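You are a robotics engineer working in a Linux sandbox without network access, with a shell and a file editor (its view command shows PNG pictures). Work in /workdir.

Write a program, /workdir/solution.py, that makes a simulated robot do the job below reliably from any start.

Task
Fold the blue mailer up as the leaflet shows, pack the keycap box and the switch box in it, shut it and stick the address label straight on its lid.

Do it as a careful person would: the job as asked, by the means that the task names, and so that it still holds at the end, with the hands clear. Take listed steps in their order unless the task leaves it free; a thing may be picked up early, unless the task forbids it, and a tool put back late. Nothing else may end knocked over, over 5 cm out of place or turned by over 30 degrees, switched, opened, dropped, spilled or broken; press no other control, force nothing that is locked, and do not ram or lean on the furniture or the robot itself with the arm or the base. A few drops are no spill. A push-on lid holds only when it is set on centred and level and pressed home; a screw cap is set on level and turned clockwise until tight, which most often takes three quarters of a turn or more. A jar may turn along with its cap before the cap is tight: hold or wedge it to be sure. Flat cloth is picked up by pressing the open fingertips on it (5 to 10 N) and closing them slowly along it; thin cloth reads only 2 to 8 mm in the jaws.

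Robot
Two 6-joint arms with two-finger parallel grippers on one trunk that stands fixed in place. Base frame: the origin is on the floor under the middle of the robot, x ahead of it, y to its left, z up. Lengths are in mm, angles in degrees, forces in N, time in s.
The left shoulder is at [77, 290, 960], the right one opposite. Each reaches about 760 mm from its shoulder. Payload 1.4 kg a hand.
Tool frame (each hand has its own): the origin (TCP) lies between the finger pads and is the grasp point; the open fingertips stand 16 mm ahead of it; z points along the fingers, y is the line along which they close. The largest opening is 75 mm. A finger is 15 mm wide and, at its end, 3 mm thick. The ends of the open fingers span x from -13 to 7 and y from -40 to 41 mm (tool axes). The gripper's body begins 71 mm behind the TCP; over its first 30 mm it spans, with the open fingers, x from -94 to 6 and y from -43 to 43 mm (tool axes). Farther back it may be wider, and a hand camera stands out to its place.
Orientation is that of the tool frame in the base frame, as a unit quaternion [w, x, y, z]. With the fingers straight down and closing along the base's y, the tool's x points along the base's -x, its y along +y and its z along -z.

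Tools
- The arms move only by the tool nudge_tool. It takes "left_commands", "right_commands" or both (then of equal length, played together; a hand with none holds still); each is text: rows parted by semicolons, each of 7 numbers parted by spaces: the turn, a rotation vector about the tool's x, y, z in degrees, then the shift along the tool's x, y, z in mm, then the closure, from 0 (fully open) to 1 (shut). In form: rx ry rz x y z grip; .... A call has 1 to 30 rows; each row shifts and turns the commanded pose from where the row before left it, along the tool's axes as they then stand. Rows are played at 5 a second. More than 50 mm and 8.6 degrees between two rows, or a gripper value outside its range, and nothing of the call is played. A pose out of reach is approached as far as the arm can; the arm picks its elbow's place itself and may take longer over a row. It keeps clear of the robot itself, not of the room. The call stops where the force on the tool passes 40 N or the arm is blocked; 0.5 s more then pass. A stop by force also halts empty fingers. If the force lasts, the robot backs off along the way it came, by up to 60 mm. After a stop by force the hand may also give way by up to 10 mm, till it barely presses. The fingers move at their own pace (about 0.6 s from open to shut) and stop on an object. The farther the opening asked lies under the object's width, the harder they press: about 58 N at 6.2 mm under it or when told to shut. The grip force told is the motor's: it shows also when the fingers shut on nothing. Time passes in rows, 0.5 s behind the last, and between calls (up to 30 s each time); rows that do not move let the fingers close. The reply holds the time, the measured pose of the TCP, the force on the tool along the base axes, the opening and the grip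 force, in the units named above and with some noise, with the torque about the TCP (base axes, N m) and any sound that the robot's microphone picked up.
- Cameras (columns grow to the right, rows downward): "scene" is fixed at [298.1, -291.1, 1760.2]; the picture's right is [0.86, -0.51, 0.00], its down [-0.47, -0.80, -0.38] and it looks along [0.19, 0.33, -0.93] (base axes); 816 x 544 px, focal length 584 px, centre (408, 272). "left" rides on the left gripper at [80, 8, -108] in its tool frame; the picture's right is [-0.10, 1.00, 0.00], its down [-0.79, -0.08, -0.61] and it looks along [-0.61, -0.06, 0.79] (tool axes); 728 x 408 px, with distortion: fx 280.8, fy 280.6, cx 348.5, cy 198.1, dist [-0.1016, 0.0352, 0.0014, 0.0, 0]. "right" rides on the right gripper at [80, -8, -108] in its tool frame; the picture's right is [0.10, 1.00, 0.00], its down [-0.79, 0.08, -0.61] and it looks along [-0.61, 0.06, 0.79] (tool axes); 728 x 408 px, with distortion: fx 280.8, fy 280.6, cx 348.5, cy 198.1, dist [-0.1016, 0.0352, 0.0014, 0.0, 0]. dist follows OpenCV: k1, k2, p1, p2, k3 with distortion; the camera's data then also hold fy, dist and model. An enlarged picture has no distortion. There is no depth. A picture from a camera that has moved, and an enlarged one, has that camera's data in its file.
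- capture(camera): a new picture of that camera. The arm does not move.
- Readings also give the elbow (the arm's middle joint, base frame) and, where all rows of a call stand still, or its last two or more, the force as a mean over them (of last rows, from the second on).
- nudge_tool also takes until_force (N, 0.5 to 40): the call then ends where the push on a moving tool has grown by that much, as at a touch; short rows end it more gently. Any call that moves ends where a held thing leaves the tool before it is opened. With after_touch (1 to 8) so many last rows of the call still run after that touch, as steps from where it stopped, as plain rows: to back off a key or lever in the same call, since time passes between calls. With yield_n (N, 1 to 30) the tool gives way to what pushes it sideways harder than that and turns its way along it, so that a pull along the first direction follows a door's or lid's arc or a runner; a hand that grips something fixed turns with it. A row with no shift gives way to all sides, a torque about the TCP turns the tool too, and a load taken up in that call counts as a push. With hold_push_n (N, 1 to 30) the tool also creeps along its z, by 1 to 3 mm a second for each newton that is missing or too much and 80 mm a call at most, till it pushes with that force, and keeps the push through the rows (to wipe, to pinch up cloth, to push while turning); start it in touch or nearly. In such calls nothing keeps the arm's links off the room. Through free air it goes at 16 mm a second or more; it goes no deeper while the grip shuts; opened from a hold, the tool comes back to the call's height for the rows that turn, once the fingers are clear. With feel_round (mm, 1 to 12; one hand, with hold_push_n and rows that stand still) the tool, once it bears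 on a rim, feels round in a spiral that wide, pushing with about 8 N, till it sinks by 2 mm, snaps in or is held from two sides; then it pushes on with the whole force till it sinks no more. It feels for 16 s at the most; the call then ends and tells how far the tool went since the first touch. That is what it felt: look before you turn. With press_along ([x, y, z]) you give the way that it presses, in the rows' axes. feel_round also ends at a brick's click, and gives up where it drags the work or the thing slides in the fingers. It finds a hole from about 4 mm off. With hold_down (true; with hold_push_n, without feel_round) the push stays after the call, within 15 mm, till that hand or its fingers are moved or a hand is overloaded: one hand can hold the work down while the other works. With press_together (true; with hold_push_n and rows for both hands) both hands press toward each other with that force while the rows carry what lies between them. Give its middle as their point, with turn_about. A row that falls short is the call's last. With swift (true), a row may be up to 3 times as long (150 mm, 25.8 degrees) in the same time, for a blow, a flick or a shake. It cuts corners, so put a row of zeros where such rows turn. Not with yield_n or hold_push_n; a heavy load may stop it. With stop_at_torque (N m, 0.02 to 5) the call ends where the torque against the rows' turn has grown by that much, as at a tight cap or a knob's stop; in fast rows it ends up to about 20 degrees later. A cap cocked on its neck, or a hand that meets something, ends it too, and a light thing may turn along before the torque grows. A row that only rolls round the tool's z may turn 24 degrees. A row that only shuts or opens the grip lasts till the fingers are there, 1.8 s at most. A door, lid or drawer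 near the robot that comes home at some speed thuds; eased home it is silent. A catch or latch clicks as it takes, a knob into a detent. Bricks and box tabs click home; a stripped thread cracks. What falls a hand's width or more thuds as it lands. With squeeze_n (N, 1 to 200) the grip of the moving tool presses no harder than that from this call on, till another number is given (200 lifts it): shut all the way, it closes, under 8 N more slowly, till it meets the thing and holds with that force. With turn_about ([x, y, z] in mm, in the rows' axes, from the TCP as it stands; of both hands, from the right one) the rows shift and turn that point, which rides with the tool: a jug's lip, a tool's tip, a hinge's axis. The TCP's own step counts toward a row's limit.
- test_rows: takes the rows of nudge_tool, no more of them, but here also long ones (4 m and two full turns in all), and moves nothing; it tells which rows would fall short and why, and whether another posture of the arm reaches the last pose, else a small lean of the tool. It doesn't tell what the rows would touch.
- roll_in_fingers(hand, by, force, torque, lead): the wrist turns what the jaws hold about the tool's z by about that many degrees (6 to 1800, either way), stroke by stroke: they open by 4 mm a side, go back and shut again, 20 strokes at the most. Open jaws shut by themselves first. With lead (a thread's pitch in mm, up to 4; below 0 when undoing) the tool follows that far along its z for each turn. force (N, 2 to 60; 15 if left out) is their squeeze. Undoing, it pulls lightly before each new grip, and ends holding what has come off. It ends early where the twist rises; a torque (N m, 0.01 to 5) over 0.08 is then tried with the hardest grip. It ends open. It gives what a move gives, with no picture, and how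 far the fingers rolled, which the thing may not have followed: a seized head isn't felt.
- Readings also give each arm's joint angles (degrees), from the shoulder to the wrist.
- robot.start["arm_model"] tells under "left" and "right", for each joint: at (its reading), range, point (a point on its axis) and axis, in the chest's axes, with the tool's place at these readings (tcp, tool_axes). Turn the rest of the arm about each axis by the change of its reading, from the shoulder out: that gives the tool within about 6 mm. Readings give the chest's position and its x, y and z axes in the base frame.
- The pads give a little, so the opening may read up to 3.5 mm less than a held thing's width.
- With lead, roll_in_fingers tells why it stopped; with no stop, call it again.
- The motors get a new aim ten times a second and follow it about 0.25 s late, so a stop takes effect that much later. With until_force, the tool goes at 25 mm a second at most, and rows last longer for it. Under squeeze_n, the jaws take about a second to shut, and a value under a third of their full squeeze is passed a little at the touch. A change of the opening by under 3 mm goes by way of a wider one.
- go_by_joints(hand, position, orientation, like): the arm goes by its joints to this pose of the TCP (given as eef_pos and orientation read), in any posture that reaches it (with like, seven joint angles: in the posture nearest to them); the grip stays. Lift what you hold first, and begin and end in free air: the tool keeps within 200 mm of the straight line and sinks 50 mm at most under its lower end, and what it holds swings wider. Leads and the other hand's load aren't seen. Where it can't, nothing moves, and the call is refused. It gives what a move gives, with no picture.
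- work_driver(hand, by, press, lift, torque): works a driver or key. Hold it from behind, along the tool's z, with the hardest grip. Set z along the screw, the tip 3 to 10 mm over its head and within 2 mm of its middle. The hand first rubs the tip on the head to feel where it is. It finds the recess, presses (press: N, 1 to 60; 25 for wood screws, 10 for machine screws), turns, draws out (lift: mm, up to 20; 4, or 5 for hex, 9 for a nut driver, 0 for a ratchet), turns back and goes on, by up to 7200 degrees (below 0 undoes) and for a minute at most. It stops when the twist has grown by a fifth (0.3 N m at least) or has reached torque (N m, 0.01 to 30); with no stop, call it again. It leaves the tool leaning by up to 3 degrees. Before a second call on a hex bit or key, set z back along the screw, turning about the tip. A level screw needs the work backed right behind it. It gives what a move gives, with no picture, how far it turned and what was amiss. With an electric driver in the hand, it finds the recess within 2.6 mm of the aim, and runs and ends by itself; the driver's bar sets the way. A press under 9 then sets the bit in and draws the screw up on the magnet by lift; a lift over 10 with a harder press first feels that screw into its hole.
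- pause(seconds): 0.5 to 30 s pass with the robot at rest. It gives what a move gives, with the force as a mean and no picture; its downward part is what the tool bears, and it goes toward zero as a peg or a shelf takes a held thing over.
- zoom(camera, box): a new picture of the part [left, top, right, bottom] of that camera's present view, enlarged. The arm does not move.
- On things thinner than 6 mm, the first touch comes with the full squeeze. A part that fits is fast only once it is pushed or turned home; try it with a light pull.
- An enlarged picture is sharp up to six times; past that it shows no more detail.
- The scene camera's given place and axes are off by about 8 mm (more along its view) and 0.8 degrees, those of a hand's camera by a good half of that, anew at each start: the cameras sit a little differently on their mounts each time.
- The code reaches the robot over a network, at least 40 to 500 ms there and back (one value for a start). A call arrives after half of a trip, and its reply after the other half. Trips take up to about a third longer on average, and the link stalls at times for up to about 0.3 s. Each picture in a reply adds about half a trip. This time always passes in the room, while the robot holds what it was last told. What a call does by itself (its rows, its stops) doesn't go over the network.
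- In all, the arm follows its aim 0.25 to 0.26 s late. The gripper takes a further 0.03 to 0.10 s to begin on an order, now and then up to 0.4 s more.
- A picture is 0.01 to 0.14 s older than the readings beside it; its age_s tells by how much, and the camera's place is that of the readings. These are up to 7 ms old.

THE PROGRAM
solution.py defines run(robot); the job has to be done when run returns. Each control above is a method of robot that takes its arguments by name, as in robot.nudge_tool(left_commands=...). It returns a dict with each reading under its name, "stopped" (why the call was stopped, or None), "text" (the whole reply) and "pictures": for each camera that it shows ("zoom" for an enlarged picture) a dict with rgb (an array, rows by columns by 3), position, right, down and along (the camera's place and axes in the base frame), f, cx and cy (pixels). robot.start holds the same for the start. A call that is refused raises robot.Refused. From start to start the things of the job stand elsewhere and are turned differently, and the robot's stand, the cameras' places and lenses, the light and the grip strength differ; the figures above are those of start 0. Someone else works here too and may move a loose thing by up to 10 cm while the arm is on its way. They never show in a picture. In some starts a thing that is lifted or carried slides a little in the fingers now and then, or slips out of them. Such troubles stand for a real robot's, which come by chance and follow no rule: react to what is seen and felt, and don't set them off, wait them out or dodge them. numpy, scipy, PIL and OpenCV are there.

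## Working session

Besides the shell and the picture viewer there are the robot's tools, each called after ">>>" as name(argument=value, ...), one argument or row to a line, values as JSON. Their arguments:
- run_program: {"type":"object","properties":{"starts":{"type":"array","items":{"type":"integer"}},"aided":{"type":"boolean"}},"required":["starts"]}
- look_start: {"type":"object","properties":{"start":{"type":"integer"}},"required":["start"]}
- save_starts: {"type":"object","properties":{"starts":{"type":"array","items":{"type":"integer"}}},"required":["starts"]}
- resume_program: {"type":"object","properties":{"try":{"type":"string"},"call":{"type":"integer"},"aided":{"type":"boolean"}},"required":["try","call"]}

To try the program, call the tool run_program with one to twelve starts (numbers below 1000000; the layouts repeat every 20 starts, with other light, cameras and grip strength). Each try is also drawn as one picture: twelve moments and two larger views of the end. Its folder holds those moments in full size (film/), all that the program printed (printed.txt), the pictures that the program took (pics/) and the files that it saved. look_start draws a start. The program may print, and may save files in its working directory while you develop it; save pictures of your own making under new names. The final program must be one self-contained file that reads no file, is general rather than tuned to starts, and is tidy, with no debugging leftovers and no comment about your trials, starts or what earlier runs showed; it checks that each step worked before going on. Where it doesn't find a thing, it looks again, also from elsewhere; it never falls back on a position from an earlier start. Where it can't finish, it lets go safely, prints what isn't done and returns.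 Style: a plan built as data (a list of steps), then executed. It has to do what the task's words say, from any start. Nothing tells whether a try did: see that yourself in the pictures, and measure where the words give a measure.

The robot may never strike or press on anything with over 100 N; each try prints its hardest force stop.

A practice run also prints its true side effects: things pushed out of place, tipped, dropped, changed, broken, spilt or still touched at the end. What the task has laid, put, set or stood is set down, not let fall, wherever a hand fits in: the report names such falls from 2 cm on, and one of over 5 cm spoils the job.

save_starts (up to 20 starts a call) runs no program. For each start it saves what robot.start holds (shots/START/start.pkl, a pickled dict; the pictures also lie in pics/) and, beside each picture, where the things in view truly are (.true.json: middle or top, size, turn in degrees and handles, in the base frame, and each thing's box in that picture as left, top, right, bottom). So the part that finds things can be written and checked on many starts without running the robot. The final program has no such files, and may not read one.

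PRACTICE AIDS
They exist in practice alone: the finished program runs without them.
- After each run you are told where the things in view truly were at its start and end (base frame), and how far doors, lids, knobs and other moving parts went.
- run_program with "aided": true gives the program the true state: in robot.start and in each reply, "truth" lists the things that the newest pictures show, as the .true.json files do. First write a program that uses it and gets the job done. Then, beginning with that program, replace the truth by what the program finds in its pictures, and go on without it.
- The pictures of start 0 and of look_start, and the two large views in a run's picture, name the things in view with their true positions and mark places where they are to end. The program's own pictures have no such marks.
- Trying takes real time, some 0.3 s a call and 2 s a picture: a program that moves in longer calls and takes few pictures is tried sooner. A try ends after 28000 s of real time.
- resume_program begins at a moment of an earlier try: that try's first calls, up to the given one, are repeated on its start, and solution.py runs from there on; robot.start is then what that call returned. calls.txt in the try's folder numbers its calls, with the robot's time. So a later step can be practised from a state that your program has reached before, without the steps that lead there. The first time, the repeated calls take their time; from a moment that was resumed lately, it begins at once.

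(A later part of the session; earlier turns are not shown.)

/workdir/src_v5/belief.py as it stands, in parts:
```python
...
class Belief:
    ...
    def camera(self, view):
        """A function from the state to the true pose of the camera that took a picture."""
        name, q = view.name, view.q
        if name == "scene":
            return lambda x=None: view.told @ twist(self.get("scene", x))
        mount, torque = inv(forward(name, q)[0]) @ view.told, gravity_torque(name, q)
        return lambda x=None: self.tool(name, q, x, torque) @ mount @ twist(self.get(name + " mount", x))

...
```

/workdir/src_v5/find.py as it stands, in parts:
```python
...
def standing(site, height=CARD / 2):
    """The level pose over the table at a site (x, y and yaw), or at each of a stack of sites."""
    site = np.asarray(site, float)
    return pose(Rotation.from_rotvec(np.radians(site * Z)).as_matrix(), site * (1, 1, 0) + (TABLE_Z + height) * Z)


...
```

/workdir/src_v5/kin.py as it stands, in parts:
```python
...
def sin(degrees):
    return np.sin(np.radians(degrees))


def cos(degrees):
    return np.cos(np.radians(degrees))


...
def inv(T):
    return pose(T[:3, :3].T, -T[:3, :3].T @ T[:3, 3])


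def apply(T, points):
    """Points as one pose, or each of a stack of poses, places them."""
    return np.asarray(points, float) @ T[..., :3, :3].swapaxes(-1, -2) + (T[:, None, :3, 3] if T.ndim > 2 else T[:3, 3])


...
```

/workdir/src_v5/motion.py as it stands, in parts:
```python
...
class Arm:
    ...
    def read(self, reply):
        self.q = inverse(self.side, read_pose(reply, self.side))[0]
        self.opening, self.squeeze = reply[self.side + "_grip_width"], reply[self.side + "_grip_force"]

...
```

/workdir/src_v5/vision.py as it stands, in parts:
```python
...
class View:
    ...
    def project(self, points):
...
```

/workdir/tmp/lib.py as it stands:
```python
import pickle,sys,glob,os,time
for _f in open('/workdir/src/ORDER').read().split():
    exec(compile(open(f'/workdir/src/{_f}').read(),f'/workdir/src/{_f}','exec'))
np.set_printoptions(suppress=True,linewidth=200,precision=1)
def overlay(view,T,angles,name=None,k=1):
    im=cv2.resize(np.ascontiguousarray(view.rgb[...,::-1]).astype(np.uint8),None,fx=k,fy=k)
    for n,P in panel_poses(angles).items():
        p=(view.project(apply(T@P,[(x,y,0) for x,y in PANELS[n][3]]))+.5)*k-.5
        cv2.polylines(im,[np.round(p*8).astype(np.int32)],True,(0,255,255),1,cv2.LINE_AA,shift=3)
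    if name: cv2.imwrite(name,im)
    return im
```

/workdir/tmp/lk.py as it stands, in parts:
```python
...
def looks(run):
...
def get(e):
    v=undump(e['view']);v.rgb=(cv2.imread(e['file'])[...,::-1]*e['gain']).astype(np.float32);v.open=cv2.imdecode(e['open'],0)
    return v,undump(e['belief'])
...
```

View /workdir/runs/129_start39/film.png

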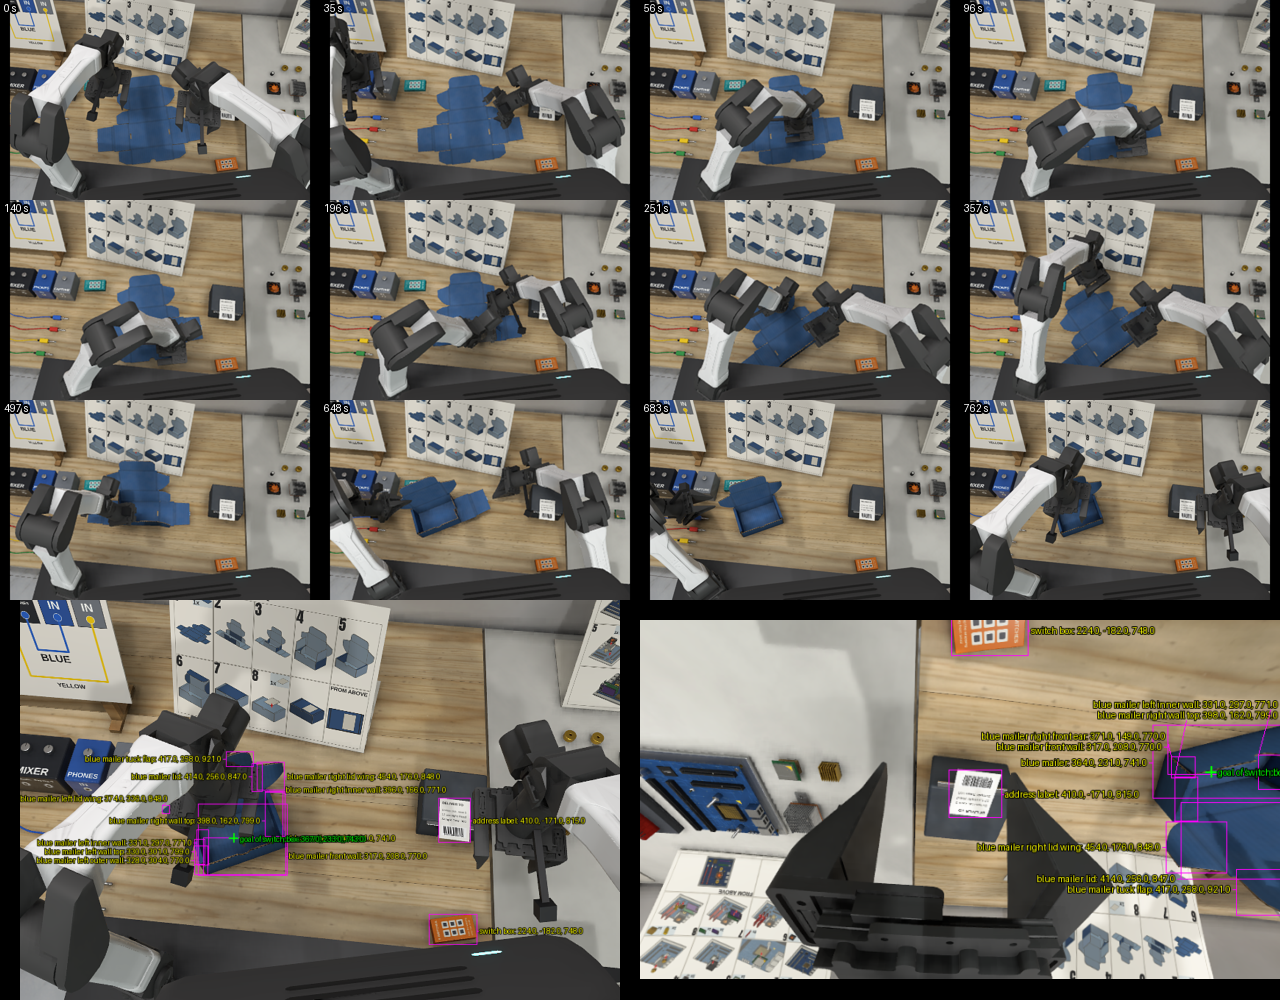

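```bash
cd /workdir && cat tmp/lk.py && cat dry && cat tmp/dry.py; cat tmp/hm.py
```

```text
# python3 tmp/lk.py run:call[,call..] ...  -> tmp/a.png  (belief before in yellow, after refit in green; RAW=1 none)
exec(open('/workdir/tmp/lib.py').read());import gzip
CLS={k:globals()[k] for k in('Block','Clutter','Job','Arm','Aim','Belief','View','Fit')}
def undump(o):
    if isinstance(o,tuple) and len(o)==3 and isinstance(o[0],str) and o[0]=='@':
        c=CLS[o[1]];x=c.__new__(c);x.__dict__.update({k:undump(v) for k,v in o[2].items()});return x
    if isinstance(o,dict): return {k:undump(v) for k,v in o.items()}
    if isinstance(o,list): return [undump(v) for v in o]
    return o
def rdir(run): a,b=run.split('_');return f'/workdir/runs/{int(a):03d}_start{b}'
def ck(run,n): return undump(pickle.load(gzip.open(f'{rdir(run)}/ck_{n}.pkl'))[1])
def looks(run):
    d=rdir(run);f=open(d+'/looks.pkl','rb');out=[]
    while True:
        try: out.append(pickle.load(f))
        except Exception: break
    pics=sorted(p for p in glob.glob(d+'/pics/*.png') if not os.path.basename(p).startswith('000'))[-len(out):]
    res={}
    for e,p in zip(out,pics): e['file']=p;res[e['n']]=e
    return res
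def get(e):
    v=undump(e['view']);v.rgb=(cv2.imread(e['file'])[...,::-1]*e['gain']).astype(np.float32);v.open=cv2.imdecode(e['open'],0)
    return v,undump(e['belief'])
def draw(im,v,B,col):
    T=inv(B.camera(v)())@B.mailer()
    for n,P in panel_poses(B.angles()).items():
        p=v.project(apply(T@P,[(x,y,0) for x,y in PANELS[n][3]]));cv2.polylines(im,[np.round(p*8).astype(np.int32)],True,col,1,cv2.LINE_AA,shift=3)
def montage(ims,w=520,cols=3):
    h=int(w*.6);ims=[cv2.resize(i,(w,h),interpolation=cv2.INTER_AREA) for i in ims];cols=min(cols,len(ims))
    while len(ims)%cols: ims.append(ims[0]*0)
    cv2.imwrite('/workdir/tmp/a.png',np.vstack([np.hstack(ims[i:i+cols]) for i in range(0,len(ims),cols)]))
if __name__=='__main__' and sys.argv[0].endswith('lk.py'):
    ims=[]
    for a in sys.argv[1:]:
        run,calls=a.split(':');E=looks(run);K=list(E)
        for c in calls.split(','):
            ks=[K[int(c)]] if c[0]=='-' else [k for k in K if int(c.split('-')[0])<=k<=int(c.split('-')[-1])]
            for k in ks:
                v,B=get(E[k]);im=np.ascontiguousarray(v.rgb[...,::-1].clip(0,255)).astype(np.uint8)
                if not os.environ.get('RAW'):
                    im[v.open==0]//=2;draw(im,v,B,(0,255,255))
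                    if os.environ.get('FIT') and B.see_mailer(v): draw(im,v,B,(0,255,0))
                cv2.putText(im,f'{run}:{k}',(5,22),0,.7,(255,255,255),2);ims.append(im)
    montage(ims,int(os.environ.get('W',520)),int(os.environ.get('C',3)))
#!/bin/bash
cd /workdir; for s in "$@"; do echo $s; done | OMP_NUM_THREADS=1 OPENBLAS_NUM_THREADS=1 xargs -P 2 -I{} sh -c 'python3 tmp/dry.py {} > tmp/dry_{}.txt 2>&1'; for s in "$@"; do cat tmp/dry_$s.txt; done | cut -c1-${W:-220}
# offline run of the plan with perfect motion and no vision
exec(open('/workdir/tmp/lib.py').read());import json,traceback
class Fake:
    Refused=Exception
    def __init__(s,n): s.start=pickle.load(open(f'/workdir/shots/{n}/start.pkl','rb'))
log=[];rowsum=[0]
def play(self,s,w,**k):
    rowsum[0]+=len(w)*.2+1
    m=np.min([[inverse(s,forward(s,q)[0])[1]]+[clearance(arm_balls(s,q,a.opening),*z) for z in((TRUNK,),([t for n,t in self.things.items() if n not in SKIP],),([],self.balls(OTHER[s])))] for a,q in w[::-2]],0)
    a=self.arms[s];a.aim,a.wanted=w[-1];a.q=a.wanted;a.opening=a.aim.opening if a.aim.opening>0 or a.opening>50 or not(self.exits[s] or len(a.load)) else a.opening
    if (m<(2,8,0,4)).any(): log.append(f'!{s[0]}{sys._getframe(3).f_lineno}{m.round().astype(int).tolist()}')
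def pinch(self,s,aims,f):
    _p(self,s,aims,f);fr=sys._getframe(1)
    if fr.f_code.co_name=='grasp': fr=fr.f_back
    self.clicks+=fr.f_code.co_name=='press_home'
    w={'pick_box':lambda:fr.f_locals['size'][0],'press_home':lambda:9-f/100}.get(fr.f_code.co_name,lambda:2)();self.arms[s].opening=w;return w
def reset(self,s,T): a=self.arms[s];a.q=a.wanted=inverse(s,T)[0];a.aim=Aim(T,75)
def best(self,*a):
    t=time.time();r=_b(self,*a);return r
def sf(self,work,*a,**k):
    r=_sf(self,work,*a,**k)
    if sys._getframe(1).f_code.co_name=='rate' or not r or k: return r
    log.append(f'{r[0].round().astype(int).tolist()}:{r[1]:.0f}'.replace(' ',''))
    if r.room<6:
        fr=standing(r.place);o=[]
        for wi,(s,aims,p) in enumerate(work):
            for i,a in enumerate(aims):
                q,rm=inverse(s,fr@a.T);b=arm_balls(s,q,a.opening)
                g={f'j{np.minimum(q-JOINT_RANGE[:,0],JOINT_RANGE[:,1]-q).argmin()+1 if rm==range_room(q) else "far"}':rm-3,'trunk':clearance(arm_balls(s,q+yielding(s,q,fr[:3,:3]@a.force),a.opening),TRUNK)-19,**{n[:4]:clearance(b,[t])-5 for n,t in self.things.items()}}
                m=self.margin(s,[a],fr,p)
                if m<min(g.values())-.5: g['arm']=m
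                o+=[(v,f'{wi}.{i}{n}') for n,v in g.items()]
        o+=[(t.distance(apply(fr,card_points(self.belief.angles()))).min(),'card-'+n[:4]) for n,t in self.things.items()]+[(self.things['clutter'].support(apply(fr,rectangle(60,50))).min(),'edge')]
        log[-1]+=':'+','.join(n for v,n in sorted(o)[:4] if v<r.room+7)
    return r
_sf=Bench.site_for;Bench.site_for=sf
def ch(self,work,*c,**k): r=_ch(self,work,*c,**k);log.append('<'+''.join(x[0] if isinstance(x,str) else str(list(o).index(x)) for x,o in zip(r,c))+'>:99');return r
_ch=Job.choose;Job.choose=ch
_p,_b=Bench.pinch,Bench.best_site
Body.play=play;Bench.pinch=pinch;Body.reset=reset;Bench.best_site=best
Body.see_fingertips=lambda *a,**k:True
def look(self,name,scans=None,outcomes=None):
    for c,v in(('front',16),('tuck',50)):
        if c in (scans or {}) and self.angle(c)<v: self.belief.expect(c,v,1)
    if outcomes is LID_OUTCOMES: self.belief.expect('lid',90,1);self.belief.expect('tuck',88,1)
    return True
Bench.look=look
_ph=Job.press_home
Job.press_home=lambda s,side:_ph(s,side) or True
Body.settle=Body.wait=Body.picture=Body.camera=Job.survey=Job.sight_box=Job.sight_label=lambda *a,**k:None
find_box=find_label=lambda v,c,g,*a,**k:(g,1)
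Bench.search_near=lambda *a:True
_dr=Bench.drag
def dr(s,side,a,b):
    if sys._getframe(1).f_code.co_name=='slide_box': log.append(f'slide{side[0]}{(b-a)[:2]}:0')
    _dr(s,side,a,b)
Bench.drag=dr
_sa=Job.set_aside;_lg=Bench.let_go
def sa(s,name):
    s._old=s.things[name];s._name=name;_sa(s,name)
def lg(s):
    fr=sys._getframe(1)
    if fr.f_code.co_name=='set_aside': sh=fr.f_locals['shift'];_lg(s);s._old.T[:3,3]+=sh;s.things[s._name]=s._old;log.append(f'aside{sh[:2]}->{s._old.T[:2,3].round()}:0')
    else: _lg(s)
Job.set_aside=sa;Bench.let_go=lg
def find_label(v,c,g,*a,**k): return g,float(sys._getframe(1).f_locals['self'].arms[sys._getframe(1).f_locals['side']].aim.opening>5)
def find_box(v,c,g,*a,**k): return g,1
Job.label_on_lid=lambda s:np.array([20,0,0])
def lidd(self,side):
    aims = [hand(side, (70, -40, 85), (azimuth, 0, lean), JAWS) for lean in (40, 28) for azimuth in (90, 70)]
    aim = max(aims, key=lambda aim: min(self.margin(side, [aim], self.belief.mailer()), 8));self.reach(side,[aim]);return True
Job.lid_is_down=lidd
def start(self):
    T={t['name']:t for f in glob.glob(f'/workdir/shots/{N}/pics/*.true.json') for t in json.load(open(f))['things']}
    for s in SIGN: self.reset(s,self.parking[s]);self.belief.expect(s+' sag',[0]*6,.1)
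    if os.path.exists(f'/workdir/tmp/lay/{N}.pkl'):
        d=pickle.load(open(f'/workdir/tmp/lay/{N}.pkl','rb'));self.belief.expect('mailer',d.pop('site'),1)
        for n,v in d.items(): c=Clutter if n=='clutter' else Block;o=c.__new__(c);o.__dict__.update(v);self.things[n]=o
        for n in BOXES:
            if os.environ.get('NOBOX') and self.things[n].distance(self.card()).min()<float(os.environ['NOBOX']): del self.things[n]
        if 'switch box' not in self.things: self.things['switch box']=box_block('switch box',standing((*T['switch box']['centre'][:2],T['switch box']['yaw']),17))
        return
    P=lambda n,h:standing((*T[n]['centre'][:2],T[n]['yaw']),h)
    self.belief.expect('mailer',site_of(P('blue mailer',0)),1);known=[apply(self.belief.mailer(),EDGES[n][0]) for n in PANELS]
    for n in BOXES:
        if n in T: self.things[n]=box_block(n,P(n,17))
    if 'address label' in T: l=P('address label',75);self.things.update(feeder=feeder_block(l),label=Block(l,(*LABEL,10)))
    c=self.things['clutter']=Block(pose(p=(1300,0,0)),(1000,3000,3000));c.support=lambda p:p[...,0]-200
PLAN[0]=("start",start,())
for N in map(int,sys.argv[1:]):
    j=Job(Fake(N));t0=time.time();rowsum[0]=0;out=[]
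    for name,f,args in PLAN[:int(os.environ.get("TO",99))]:
        log.clear();SKIP=(args[0],) if f is Job.pack else tuple(BOXES) if f is Job.find_things else ('label','feeder') if 'label' in name else ()
        try:
            j.least_room=float(os.environ.get('LR',LEAST_ROOM))
            for k in range(4):
                try: j.berth=NO_LOAD;f(j,*args);break
                except NoRoom:
                    if k==3: raise
                    log.append('NOROOM:0');j.cramped=True;j.berth=NO_LOAD;j.recover()
        except (Trouble,KeyError) as e: log.append(f'TROUBLE {e} @{[x.lineno for x in traceback.extract_tb(e.__traceback__) if "job" in x.filename]}');j.exits={s:[] for s in SIGN};[reset(j,s,j.parking[s]) for s in SIGN]
        if os.environ.get('V') or any(l[0] in'!T' or int(l.split(':')[1])<6 for l in log): out.append(f'  {name.replace("the ","")}: '+' '.join(dict.fromkeys(log)).replace(':99',''))
    print(N,'cpu',round(time.time()-t0),'robot s',round(rowsum[0]),*out,sep='\n' if 0 else ' ' if not out else '\n'.replace('\n',' ') ) if not out else print(N,'cpu',round(time.time()-t0),'robot s',round(rowsum[0]),'\n'+'\n'.join(out))
# python3 tmp/hm.py run:ck ... height maps
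exec(open('/workdir/tmp/lk.py').read())
ims=[]
for a in sys.argv[1:]:
    run,n=a.split(':');b=ck(run,int(n));c=b.things['clutter']
    x,y=np.mgrid[1100:0:-4,750:-700:-4]
    H=np.zeros(x.shape)
    for z in range(4,256,8):
        P=np.stack([x,y,0*x+740+z],-1).astype(float)
        H[np.min([t.distance(P) for t in b.things.values()],0)<1]=z
    im=cv2.applyColorMap(np.uint8(H),cv2.COLORMAP_JET);im[H==0]=230;im[(H==0)&(c.support(P)<0)]=180
    px=lambda p:(int((750-p[1])/4),int((1100-p[0])/4))
    for p in b.card(): cv2.circle(im,px(p),1,(0,0,0))
    for g in range(-600,1100,200): cv2.line(im,px((g,750)),px((g,-700)),(120,120,120));cv2.line(im,px((0,g)),px((1100,g)),(120,120,120))
    ims.append(im)
cv2.imwrite('tmp/a.png',np.hstack(ims))
```

```bash
cd /workdir && RAW=1 W=400 C=4 python3 tmp/lk.py 129_39:309-331 && cp tmp/a.png tmp/b.png && python3 tmp/hm.py 129_22:4 129_28:5 129_29:8 129_35:7 129_21:19
```

```text
(no output)
```

View /workdir/tmp/b.png

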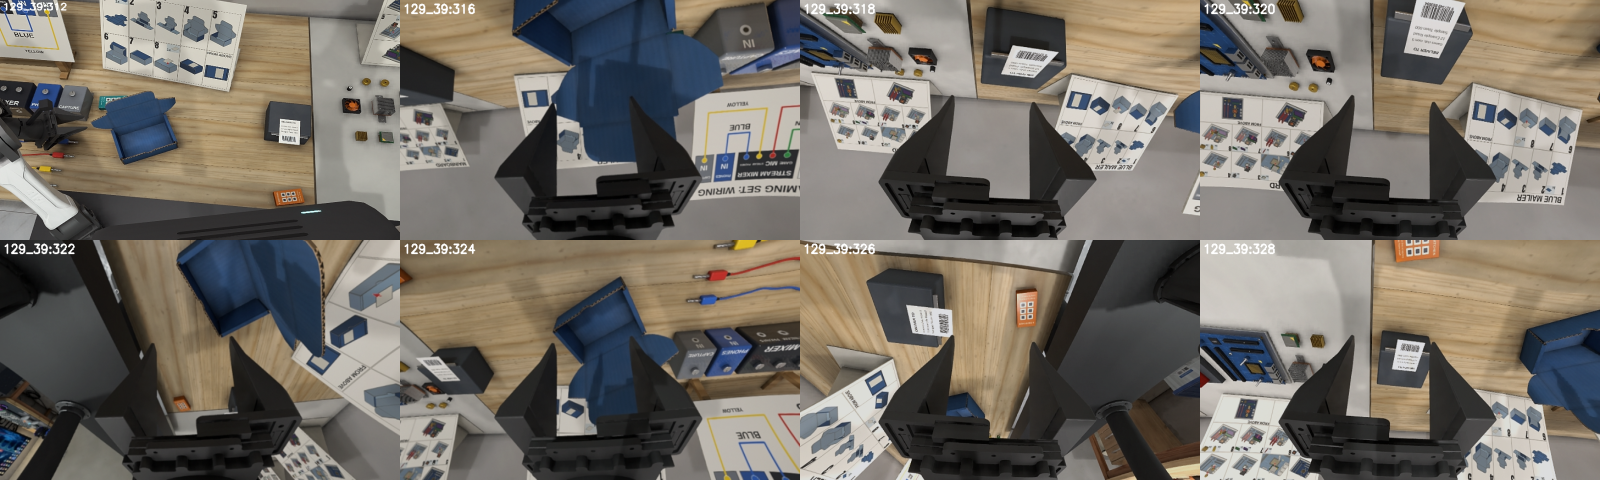

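View /workdir/tmp/a.png

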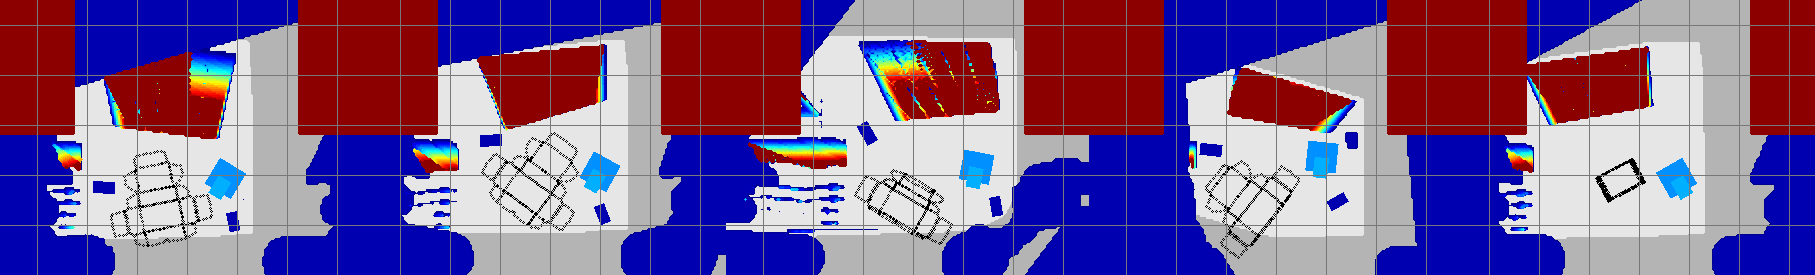

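```bash
cd /workdir && RAW=1 W=800 C=2 python3 tmp/lk.py 129_22:33 129_35:33-36 129_29:33-34; cat src/strokes.py
```

```text
# ---------------------------------------------------------------- strokes, in the frame of the thing worked on
# They are written for the right hand and the mailer's right half; hand() mirrors them for the left ones.

LABEL_PLACE = (20.0, 2.0)
LID_TOP = 58.0
LID_LEANS = (57, -48)
TUCK_LEANS = (57, -48, 30, -20)
PIN_STANCES = ((110, 0, 40), (90, 15, 40), (130, 10, 35))


def mirrored(side, v):
    return np.multiply(v, (-SIGN[side], 1, 1))


def hand(side, point, stance, opening=0.0, finger=0, force=(0, 0, 0)):
    """The aim that puts a fingertip (+1, -1, or 0 for the middle between them) on a point.

    stance: where the camera points (0 to the front, 90 outward), the tilt toward finger +1, the lean toward the camera.
    """
    azimuth, tilt, lean = stance
    camera, across, up = np.array([[sin(azimuth), -cos(azimuth), 0], [cos(azimuth), sin(azimuth), 0], [0, 0, 1]])
    tilted, closing = up * cos(tilt) + across * sin(tilt), across * cos(tilt) - up * sin(tilt)
    x, z = mirrored(side, [camera * cos(lean) - tilted * sin(lean), -tilted * cos(lean) - camera * sin(lean)])
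    R = np.c_[x, np.cross(z, x), z]
    return Aim(pose(R, mirrored(side, point - closing * finger * opening / 2) - R @ TIP), opening, mirrored(side, force))


def from_side(side, point, tilt, lean, opening=0.0, finger=0):
    """An aim with the hand leaning out to its side. Its camera is below the fingers or, with a lean below 0, above them."""
    s = np.sign(lean)
    return hand(side, point, (90 * s, tilt * s, lean), opening, finger * s)


def on(panel, u, v, angles, off=0.0):
    """Where a point of the flat blank comes to lie; off is its distance from the panel's middle, toward the outer face."""
    return apply(panel_poses(angles)[panel], (u, v, -off))


class Hold:
    """A way to hold the mailer: the hand comes to an aim from an offset, and presses with a force or else grips.

    bends: the angles that the grip gives to creases.
    """

    def __init__(self, side, aim, outside, force=0.0, brace=0.0, bends=()):
        self.side, self.aim, self.outside, self.force, self.bends = side, aim, mirrored(side, outside), force, dict(bends)
        self.way = [aim.but(self.outside), aim.but(force=(0, -brace, -force))]


def floor_hold(side):
    return Hold(side, hand(side, (10, 5, 1.5), (90, 0, 0), 70), (0, 0, 62), 6)


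def braced_hold(side, stance):
    return Hold(side, hand(side, (60, 22, 2.5), stance), (0, 0, 50), 13, 3)


def flap_hold(side, stance):
    return Hold(side, hand(side, (122, -6, 2.5), stance), (0, 0, 50), 12)


def wall_hold(side):
    return Hold(side, wall_grip(side, 86, 40), (25, -8, 50), bends={"front": 86})


def lid_hold(side, lean, angles):
    return Hold(side, lid_grip(side, lean, angles["back"], angles["lid"], 40), (75, 5, 30))


def tuck_hold(side, angles):
    upright = 90 - angles["back"] - angles["lid"]
    tilt = np.clip(upright - angles["tuck"], -35, 0)
    return Hold(side, hand(side, on("tuck", -25, 213, angles), (90, tilt, 3), 60), 62 * np.array([0, sin(tilt), cos(tilt)]),
                bends={"tuck": upright - tilt})


def tuck_end_hold(side, lean, angles):
    slope = angles["lid"] + angles["tuck"]
    return Hold(side, tuck_grip(side, lean, angles["lid"], angles["tuck"], 36), (50, -20 * sin(slope), 20 * cos(slope)))


def top_hold(side, x=0.0, y=2.0, opening=70.0, force=8.0):
    return Hold(side, hand(side, mirrored(side, (x, y, LID_TOP - 1)), (0, 0, 10), opening), (0, 0, 28), force)


def nip(side, flap, x, tilt, opening=0.0):
    """One fingertip presses on the card behind a flap's crease, the other is beyond its edge; the hand tilts about the first."""
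    inward = {"front": 1, "tuck": -1}[flap]
    point = (x, PANELS[flap][1][1] + 16 * inward, 1.5)
    return hand(side, point, (90, inward * tilt, 0), opening or 62, inward).but(opening=opening, force=-14 * Z)


def nip_landing(side, flap, x, slant=-5.0):
    """The slant brings the outer fingertip down on the table first, so that it meets the whole of the flap's edge."""
    down = nip(side, flap, x, slant, JAWS)
    return [down.but(z * Z) for z in (55, 9, 4)] + [down, down]


def nip_levering(side, flap, x, slant, tilt):
    return [nip(side, flap, x, t) for t in [*np.arange(slant, tilt, 2.0)] + [tilt] * 4]


def front_push(side, lean, now):
    """One finger comes down before the front wall's raised edge and pushes it up and over."""
    def at_edge(angle, force=(0, 0, 0), gap=0.0, up=0.0):
        height = 56.6 * sin(angle) - min(56.6 * sin(now), 14)
        return hand(side, (-22, -50.5 - 56.6 * cos(angle) - gap, height + 5 * sin(lean) + up), (90, -9, lean), JAWS, -1, force)

    way = [at_edge(now, gap=10, up=45), at_edge(now, gap=10)] + [at_edge(now, (0, 3.5, 0))] * 2
    way += [at_edge(angle, (0, 4, 0.5)) for angle in np.linspace(now, max(now, 60), 4)]
    return way + [hand(side, on("front", -22, -94 - 5 * sin(lean), {"front": angle}, 1.5), (90, tilt, lean), opening, -1, (0, *force))
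                  for angle, tilt, opening, force in ((80, -9, 50, (3.6, 1)), (95, -9, 36, (3.7, 0)), (115, -15, 24, (3.5, -1.3)),
                                                      (135, -21, 24, (3.2, -2.5)), (155, -24, 24, (3.5, -4)))]


def lid_arc(side, lean):
    """The jaws hold the tuck flap's foot and lead it round the back wall's crease, pulling the lid straight."""
    way = []
    for angle, tilt, pull in ((0, 18, 0), (10, 18, 0), (25, 18, 0), (45, 18, 0), (60, 18, 0.5), (75, 18, 0.5), (92, 18, 0.5),
                              (105, 18, 1), (120, 28, 1), (130, 33, 1.2), (140, 37, 1.5), (150, 40, 1.5)):
        outward, onward = np.array([[0, cos(angle), sin(angle)], [0, -sin(angle), cos(angle)]])
        point = (-25, 50.5 - 8 * sin(tilt), 8 * cos(tilt)) + 154.2 * outward
        way.append(hand(side, point, (90, -tilt, lean), force=(pull * outward + onward) * (angle > 0)))
    return way


def wall_grip(side, front, opening=0.0):
    return hand(side, on("front", 42, -80.5, {"front": front}), (90, front - 90, 30), opening)


def lid_grip(side, lean, back, lid=0.0, opening=0.0):
    return from_side(side, on("lid", 56, 160, {"back": back, "lid": lid}), 90 - back - lid, lean, opening)


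def tuck_grip(side, lean, lid, tuck, opening=0.0):
    return from_side(side, on("tuck", 48, 229, {"back": 90, "lid": lid, "tuck": tuck}), -lid - tuck, lean, opening)


def side_grip(side, height, opening=0.0, force=0.0):
    return hand(side, (76.5, 16, height), (0, 0, 47), opening, 0, (0, 0, -force))


def side_lifted(side):
    """The pose of the mailer that lifts the flap on one side."""
    return pose(p=(0, 0, 3)) @ hinge((80.25 * SIGN[side], 0, 0), (0, SIGN[side], 0), 10)


def ear_sweep(side, wall, angle):
    """A fingertip's way round an ear's crease, from outside."""
    ear, way = f"right {wall} ear", []
    for turn in (-25, 0, 25, 50, 75, 100, 125, 158):
        share = max(turn, 0) / 158
        if wall == "back":
            v, angles, stance = 65, {wall: np.interp(turn, (0, 25, 125, 158), (angle, 82, 78, 66))}, (0, 48 + 10 * share, 30 + 5 * share)
        else:
            v, angles, stance = -65, {wall: angle}, (0, 48 + 4 * share, 20 - 8 * share)
        point, inward = (on(ear, 109, v, {**angles, ear: turn}, off) for off in (4, 3))
        way.append(hand(side, point, stance, force=1.2 * (turn > 0) * (inward - point)))
    return [way[0].but(mirrored(side, (35, 0, 30)))] + way


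def under_flap(side):
    return [hand(side, apply(side_lifted("right"), (x, -5, z)), (0, 52, 20)) for x, z in ((222, -8), (215, -27), (178, -24), (178, -10))]


def flap_roll(side, bent=False):
    """One fingertip leads the flap up, over the ears and down inside, while the other comes to back the outer wall.

    A flap that has been rolled before stands half up and is bent over already.
    """
    states = ((53, 95, 37, 54), (53, 100, 36, 50), (72, 100, 30, 47)) if bent else (
        (40, 0, 52, 0), (60, 0, 48, 0), (78, 0, 42, 0), (90, 0, 40, 10), (90, 25, 36, 30), (90, 50, 32, 42), (90, 75, 28, None))
    way = []
    for outer, over, tilt, span in states + ((90, 100, 24, None), (90, 125, 18, None), (90, 150, 10, None), (90, 170, 3, None)):
        top = min(0.7 * over, 90)
        point = on("right inner", 179, -8, {"right outer": outer, "right top": top, "right inner": over - top}, 2.5)
        span = (82.5 - point[0]) / cos(tilt) if span is None else span
        way.append(hand(side, point, (0, tilt, 15 + outer / 4), span, -1))
    return way + [side_grip(side, 21, 22).but(mirrored(side, (-4, 0, -3)))]


def wing_sweep(side, lean, lid):
    way = [from_side(side, on("lid", u, 155, {"back": 90, "lid": lid}, -ahead), -lid, lean + 5, 48, -1)
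           for u, ahead in ((102, -14), (102, 4), (97, 24), (84, 34), (67, 33), (52, 26), (45, 18))]
    return [way[0].but(mirrored(side, (35, 0, 10)))] + way


def wing_grip(side, lean, lid):
    return from_side(side, on("lid", 44, 155, {"back": 90, "lid": lid}, 2), -lid, lean + 5, 9, 1)


def wing_exit(side, lean, lid):
    return [wing_grip(side, lean, lid).but(mirrored(side, shift), opening) for shift, opening in (((0, -9, 0), 34), ((20, -20, 0), 66), ((60, -20, 15), 66))]


def tuck_sweep(side, lid, now=0.0):
    way = [hand(side, on("tuck", 15, 241.7, {"back": 90, "lid": lid, "tuck": tuck}, 2.5), (90, 10 - lid + tuck / 5, 25), 56, -1,
                -2.0 * (tuck > now) * np.array([0, cos(lid + tuck), sin(lid + tuck)]))
           for tuck in [now - 22] + [angle for angle in (15, 45, 75, 100) if angle > now]]
    return [way[0].but(40 * Z)] + way + [over_tuck(side, lid, 120, 2)]


def on_lid(side, lid, tilt, opening, force=0.0):
    return hand(side, on("lid", 15, 167.7, {"back": 90, "lid": lid}, 1.5), (90, tilt, 25), opening, 1, (0, 0, -force))


def over_tuck(side, lid, tuck, force):
    """One fingertip on the lid and the other on the tuck flap, which they keep bent."""
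    angles = {"tuck": tuck}
    return on_lid(side, lid, 90 - lid - tuck / 2, np.linalg.norm(on("tuck", 0, 241.7, angles, 1.5) - on("lid", 0, 167.7, angles, 1.5)), force)


def lid_closing(side, now):
    return ([over_tuck(side, lid, 120, 3.5) for lid in (25, 38, 50, 60, 70) if lid > now + 5]
            + [on_lid(side, *state) for state in ((71, -20, 48, 3.5), (74, 0, 58, 3), (90, 10, 70, 3), (92, 10, 70, 6))])


def front_squaring(side):
    """One fingertip stays on the shut lid while the other pushes the front wall upright."""
    return [on_lid(side, 92, -20, opening, 6) for opening in (70, 40, 40)]


def squaring_hold(side):
    return Hold(side, front_squaring(side)[0], (0, -8, 50), 6)


def box_press(side, stance, y):
    return Hold(side, hand(side, (0, y, 14.5), stance, 16), (0, 0, 35), 6)


def box_grip(side, lean, opening=0.0):
    return hand(side, (0, lean - 37, 6), (0, 0, lean), opening)


def box_picking(side, lean):
    return [box_grip(side, lean, 70).but(z * Z) for z in (45, 0)]


def box_lowering(side, lean, size, half):
    """The box comes in over the front wall, touches the upright lid, and goes down along it."""
    x, y = mirrored(half, 48 - np.divide(size, 2))[:2]
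    place = box_grip(side, lean).but((x, y + 1, 2))
    return [place.but((0, -15, 80)), place.but((0, 4, 68)), place.but((0, 0, 52)), place.but((0, 0, 4)), place.but(force=(0, 0, -4))]


def label_grip(side, stance, y, z, opening=0.0):
    """The lower fingertip at a point under the label's middle line."""
    return hand(side, (0, y, z), stance, opening, -1)


def label_scoop(side, stance):
    return [label_grip(side, stance, *state) for state in ((-50, 35, 40), (-54, -11, 40), (-25, -14, 40), (-25, 2, 26))]


def label_laying(side, lean):
    """The hanging label's far end touches the lid first; then the jaws swing down about it."""
    way = [label_grip(side, (90, -50, lean), LABEL[1] / 2 - 70 * cos(slope), LID_TOP + 1 + 70 * sin(slope)) for slope in np.linspace(45, 13, 4)]
    return [aim.but((*LABEL_PLACE, 0)) for aim in [way[0].but((0, 0, 25))] + way]


def label_hold(side, stance):
    return Hold(side, hand(side, (5, 12, LID_TOP - 0.5), stance, 22).but((*LABEL_PLACE, 0)), (10, 0, 30), 5)
```

View /workdir/tmp/a.png

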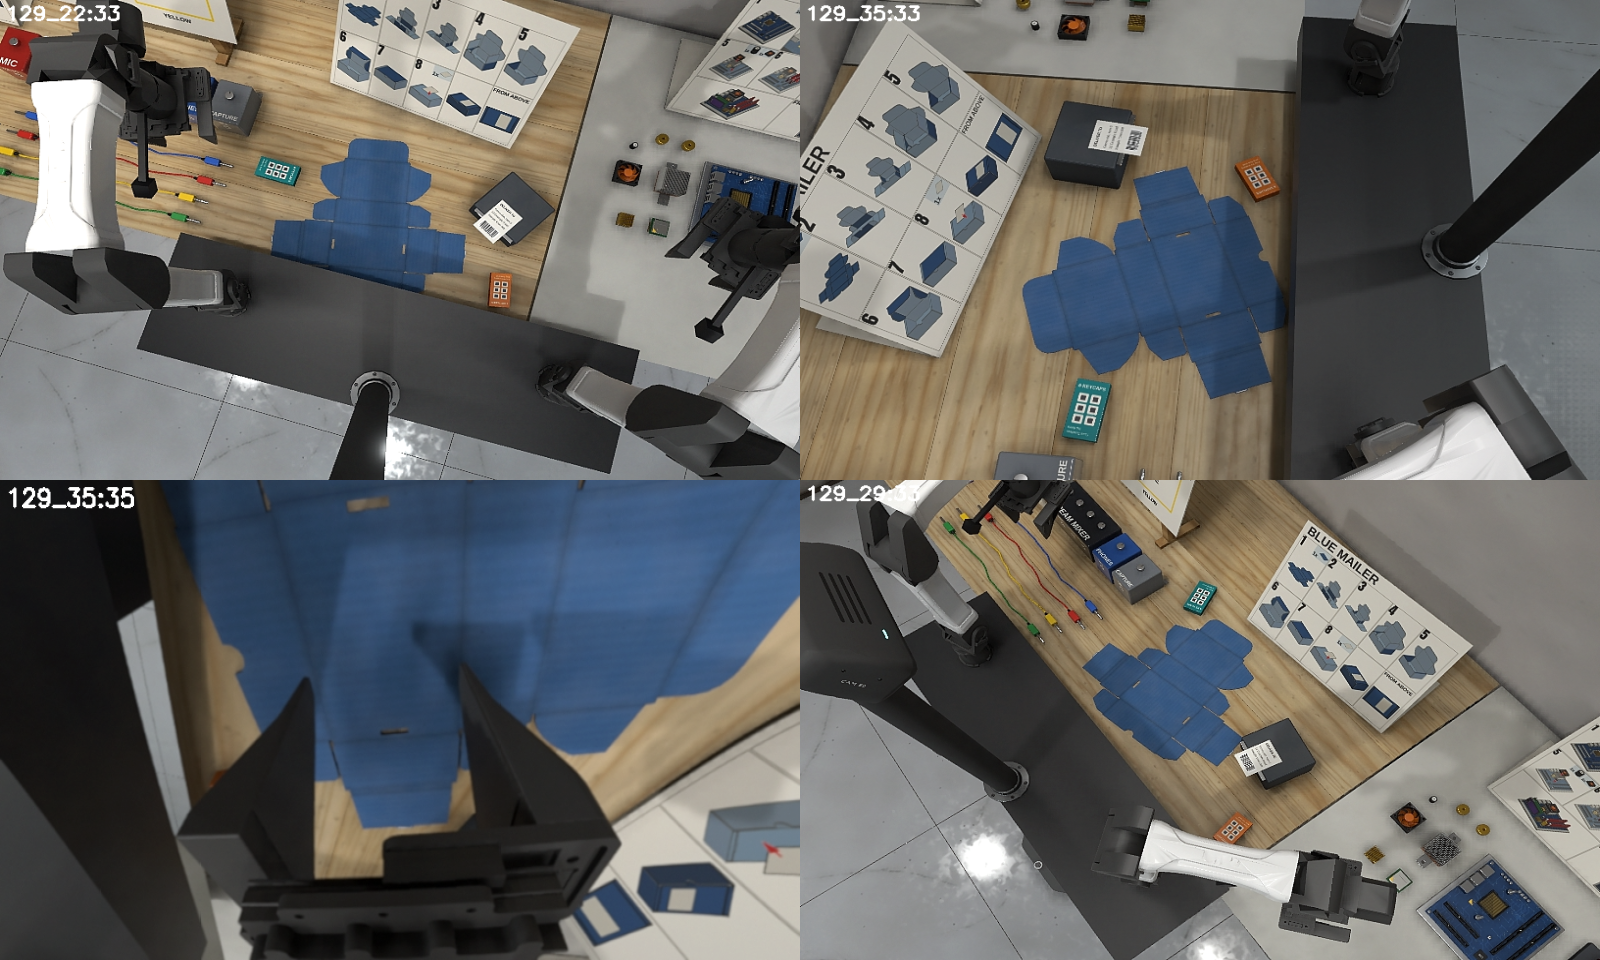

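```bash
cd /workdir && cat > tmp/leaf.py <<'E'
exec(open('/workdir/tmp/lk.py').read())
from scipy.optimize import least_squares
v,B=get(looks('129_29')[33]);C=B.camera(v)();h,w=v.rgb.shape[:2];print(w,h)
P=(np.array([(1247,622),(1384,735),(1308,521),(1473,647)])-(800,480))*(w/800,h/480)
def model(x):
    T=standing((x[0],x[1],x[2]),0);W,L,s=x[3:]
    return apply(T,[(0,W/2,0),(0,-W/2,0),(L*cos(s),W/2,L*sin(s)),(L*cos(s),-W/2,L*sin(s))])
r=least_squares(lambda x:(v.project(apply(inv(C),model(x)))-P).ravel(),[650,0,0,400,250,50]);print(r.x,r.fun)
E
python3 tmp/leaf.py; cat src/kin.py | sed -n 1,200p | grep -n -A32 "JOINT_RANGE =" | head -90
```

```text
816 544
[ 636.9 -139.6    5.8  415.7  303.8   62.2] [ 0.5 -0.3 -1.1 -0.4 -0.7  0.6  1.2  0. ]
74:JOINT_RANGE = np.array([[-148, 173], [-88, 118], [2, 175], [-88, 88], [2, 178], [-118, 118]], float)
75-FOOT = {side: np.array([60.0, 300 * s, 960]) for side, s in SIGN.items()}
76-X, Y, Z = np.eye(3)
77-
78-
79-def forward(side, q):
80-    """The tool pose, the joint points and the joint axes at joint angles q, or at each of a stack of them."""
81-    s = SIGN[side]
82-    swing, shoulder, elbow, wrist, yaw, roll = np.radians(q).T[..., None]
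83-    out = np.cos(swing) * X - s * np.sin(swing) * Y
84-    across = cross(Z, out)
85-    pitches = np.array([shoulder, shoulder + elbow, shoulder + elbow + wrist])
86-    ahead, below = np.sin(pitches) * out + np.cos(pitches) * Z, np.cos(pitches) * out - np.sin(pitches) * Z
87-    at = np.cumsum([FOOT[side] + 0 * out, 20 * out, 264 * ahead[0], 245 * ahead[1] - 60 * below[1], 74 * ahead[2], 0 * out], 0)
88-    z = np.sin(yaw) * ahead[2] - s * np.cos(yaw) * across
89-    x = np.cos(roll) * below[2] - s * np.sin(roll) * cross(z, below[2])
90-    along = np.array([0 * out - s * Z, across, across, across, -s * below[2], -s * z])
91-    return pose(np.stack([x, cross(z, x), z], -1), at[4] + 44 * x + 166.3 * z), at, along
92-
93-
94-def inverse(side, T):
95-    """Joint angles for a tool pose, and the least room to a joint's limit in degrees (below 0: out of reach)."""
96-    s = SIGN[side]
97-    x, z = T[..., :3, 0], T[..., :3, 2]
98-    wrist = T[..., :3, 3] - 44 * x - 166.3 * z - FOOT[side]
99-    bearing = np.arctan2(wrist[..., 1], wrist[..., 0])
100-    out = np.cos(bearing)[..., None] * X + np.sin(bearing)[..., None] * Y
101-    pitch = np.arctan2((z * out).sum(-1), z[..., 2]) % (2 * np.pi)
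102-    r, h = (wrist * out).sum(-1) - 20 - 74 * np.sin(pitch), wrist[..., 2] - 74 * np.cos(pitch)
103-    upper, fore, kink = 264.0, np.hypot(60, 245), np.arctan2(60, 245)
104-    cosine = (r * r + h * h - upper ** 2 - fore ** 2) / (2 * upper * fore)
105-    bend = np.arccos(cosine.clip(-1, 1))
106-    shoulder = np.arctan2(r, h) - np.arctan2(fore * np.sin(bend), upper + fore * np.cos(bend))
```

```bash
cd /workdir && ./show 4 35 | grep -v pinch | cut -c1-170 | tail -42; ./show 19 21 | cut -c1-170
```

```text
   site 305,40,-69 -2
  85 s 190-0 306,40,-69 err 0,9,0 
   site 306,40,-69 -1
  88 l 111-0 306,40,-69 err 0,9,0 
  94 l 108-0 313,43,-69 err -1,8,0 front=11/12
## 5 raise the front wall call 94 t 131.8 cpu 11
TROUBLE 5 NoRoom() ['raise_front:stance, lean, side = self.choose(work, (', "ch2:def ch2(b,*a,**k): r=ch(b,*a,**k);say(' ", 'choose:raise NoRoom']
  99 s 292-0 314,44,-69 err -0,9,0 
  116 s 295-0 314,44,-69 err -0,9,0 
  142 s 294-0 314,44,-69 err -0,9,0 
   chose ((15,48,5),16,'left')
  144 l 112-0 314,44,-69 err -0,9,0 
   site 335,70,-69 3
  147 s 180-0 324,57,-71 err -0,9,1 
   site 324,57,-71 0
  151 r 105-0 324,56,-71 err -0,8,1 
  154 l 94-0 324,57,-71 err -0,9,1 
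  163 l 121-0 333,56,-75 err 4,5,1 front=80/85 LFE=0/-8 RFE=0/-8
## 6 stand the tuck flap up call 163 t 237.7 cpu 19
   chose (40,25,'left')
  166 r 101-20 332,57,-75 err 3,6,1 LFE=0/-8 RFE=0/-8
   site 260,70,-37 12
  172 s 188-0 260,70,-38 err 0,7,0 front=85/85 LFE=0/-6 RFE=0/-8
  175 l 105-0 260,70,-38 err 0,7,0 RFE=0/-8
  182 l 112-0 258,71,-38 err -0,9,0 RFE=0/-8
  188 l 112-0 259,73,-38 err -1,8,0 RFE=0/-8
  195 l 110-0 255,69,-38 err -0,9,-0 tuck=16/17 RFE=0/-8
  200 l 108-0 253,67,-38 err -1,9,-0 tuck=25/26 RFE=0/-8
  205 l 107-0 253,66,-38 err -1,8,0 tuck=36/33 RFE=0/-8
  210 l 113-0 253,66,-38 err -0,9,0 tuck=42/39 RFE=0/-8
  215 l 105-0 252,65,-38 err -1,8,1 tuck=61/59 RFE=0/-8
## 7 lift the lid call 215 t 355.4 cpu 26
  217 r 121-17 252,66,-38 err -1,9,1 front=89/88 RFE=0/-8
   site 260,-65,-53 0
  225 s 202-1 260,-63,-53 err -0,9,0 front=86/85 LFE=0/-7 RFE=0/-8
   site 260,-63,-53 -1
TROUBLE 7 Trouble("the right hand can't get there") ['lift_lid:side = self.lead_lid(0, 7, 2)', 'lead_lid:self.bring([], tuck_hold(side, self.beli', 'bring:self.take_hold(
  231 s 225-1 259,-63,-53 err 0,9,0 RFE=0/-8
TROUBLE 7 Trouble("the right hand can't get there") ['lift_lid:side = self.lead_lid(0, 7, 2)', 'lead_lid:self.bring([], tuck_hold(side, self.beli', 'bring:self.take_hold(
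  235 s 226-1 259,-63,-53 err 0,9,0 RFE=0/-8
TROUBLE 7 Trouble("the right hand can't get there") ['lift_lid:side = self.lead_lid(0, 7, 2)', 'lead_lid:self.bring([], tuck_hold(side, self.beli', 'bring:self.take_hold(
  236 peek failed 259,-63,-53 err 0,9,0 RFE=0/-8
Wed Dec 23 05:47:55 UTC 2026
=== runs/129_start21
## 19 take the label call 531 t 930.5 cpu 94
   chose ((90,15,40),('right',-45,20))
   ! 539 ['stopped in row 7 (right hand): the force on the tool passed its limit at 40 N (the readings are from after the stop); the commanded pose is now the measured on
TROUBLE 19 Stopped('the right arm was stopped (stopped in row 7 (right hand): the force on the tool passed its limit at 40 N (the readings are from after the stop); the c
   RESET 542 right [-0.2  0.4 -0.6  0.5  0.6  0.3]
  546 s 123-0 380,70,-63 err -10,5,1 lid=91 tuck=88 LW=95/90 RW=95
TROUBLE 19 NoRoom() ['take_label:self.labelling = self.choose(label_work,', "ch2:def ch2(b,*a,**k): r=ch(b,*a,**k);say(' ", 'choose:raise NoRoom']
  554 s 123-0 380,70,-63 err -10,5,1 LW=95/90
   RESET 556 left [ 0.5 -1.2  0.6 -0.5  0.4  0.1]
TROUBLE 19 NoRoom() ['take_label:self.labelling = self.choose(label_work,', "ch2:def ch2(b,*a,**k): r=ch(b,*a,**k);say(' ", 'choose:raise NoRoom']
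  572 peek failed 380,70,-63 err -10,5,1 LW=95/90
```

```bash
cd /workdir && ls runs/129_start28 | head -30; grep -E "^ *7[5-8]\b" runs/129_start28/calls.txt | cut -c1-900; ls tmp | tr '\n' ' '; cat tmp/mklay.py; ls tmp/lay
```

```text
calls.txt
ck_3.key
ck_3.pkl
ck_4.key
ck_4.pkl
ck_5.key
ck_5.pkl
film
film.png
log.txt
looks.pkl
pics
printed.txt
solution.py
75 129.8 s capture
76 132.5 s nudge_tool
77 135.1 s nudge_tool
78 137.1 s nudge_tool
a.png a10.py a11.py a2.py a3.py a4.py a5.py a6.py a7.py a8.py a9.py b.png b1.py b2.py cal.pkl dev.py dev_old.py dry.out dry.py dry0.py dry_0.txt dry_1.txt dry_10.txt dry_11.txt dry_12.txt dry_13.txt dry_14.txt dry_15.txt dry_16.txt dry_17.txt dry_18.txt dry_19.txt dry_2.txt dry_3.txt dry_4.txt dry_5.txt dry_6.txt dry_7.txt dry_8.txt dry_9.txt dry_all.txt dryall.txt e.py e1.py e10.py e11.py e12.py e13.py e14.py e15.py e16.py e17.py e18.py e19.py e2.py e20.py e21.py e22.py e23.py e24.py e25.py e26.py e27.py e28.py e29.py e3.py e30.py e31.py e32.py e33.py e4.py e5.py e6.py e7.py e8.py e9.py ed.py f1.py full.py g1.py g2.py g3.py geo.py geo2.py hm.py kin.py lay lay.py leaf.py lib.py lk.py m0.png m1.png m1.py m2.png m2.py m3.png m4.png meas_98_0.pkl meas_98_1.pkl meas_98_10.pkl meas_98_12.pkl meas_98_13.pkl meas_98_4.pkl meas_98_5.pkl meas_98_6.pkl meas_98_7.pkl meas_98_8.pkl mklay.py mont.py nips.py nipstat.py ns2.py o1 o2 off.py p1.py p2.py p3.py p4.py plan.py plans.py q.py r.py rect.png rect.py s1.py s2.py s3.py src_mid src_old t.py t2.py v1.out v1.pkl v1.py x.py exec(open('/workdir/tmp/lk.py').read());os.makedirs('/workdir/tmp/lay',exist_ok=True);done={}
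for d in sorted(glob.glob(f'/workdir/runs/*_start*/ck_4.pkl'))[::-1]:
    r,n=map(int,re.search(r'(\d+)_start(\d+)',d).groups());run=f'{r}_{n}'
    if n%20 in done or not os.path.exists(d.replace('ck_4','ck_3')): continue
    b=ck(run,4);E=looks(run);c=pickle.load(gzip.open(f'{rdir(run)}/ck_3.pkl'))[0]
    v,B=get(E[[k for k in E if k>c and E[k]['view'][2]['name']=='scene'][0]])
    old=dict(b.things);b.things={};b.belief,keep=B,b.belief;b.survey(v);b.belief=keep
    for k in old:
        if k!='clutter': b.things[k]=old[k]
    pickle.dump({'site':b.belief.get('mailer'),**{k:v.__dict__ for k,v in b.things.items()}},open(f'/workdir/tmp/lay/{n%20}.pkl','wb'));print(run,''.join(k[0] for k in b.things),end='; ')
    g=np.mgrid[850:100:-3,550:-550:-3,745:746].transpose(1,2,3,0)[:,:,0].astype(float)
    im=np.full(g.shape[:2]+(3,),255,np.uint8);im[b.things['clutter'].support(g)>0]=(150,200,220)
    im[b.things['clutter'].distance(g)<1]=(0,0,200);im[b.things['clutter'].distance(g+(0,0,40))<1]=(0,0,100)
    for k,t in b.things.items():
        if k!='clutter': im[t.distance(g)<0]=(0,150,0)
    for bl in panel_blocks(b.belief.mailer(),{}): im[bl.distance(g)<3]=(200,80,0)
    cv2.putText(im,str(n%20),(170,245),0,.6,(0,0,0),2);done[n%20]=im
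montage([done[k] for k in sorted(done)],320,5)
0.pkl
1.pkl
10.pkl
11.pkl
12.pkl
13.pkl
14.pkl
15.pkl
16.pkl
17.pkl
18.pkl
19.pkl
2.pkl
3.pkl
4.pkl
5.pkl
6.pkl
7.pkl
8.pkl
9.pkl
```

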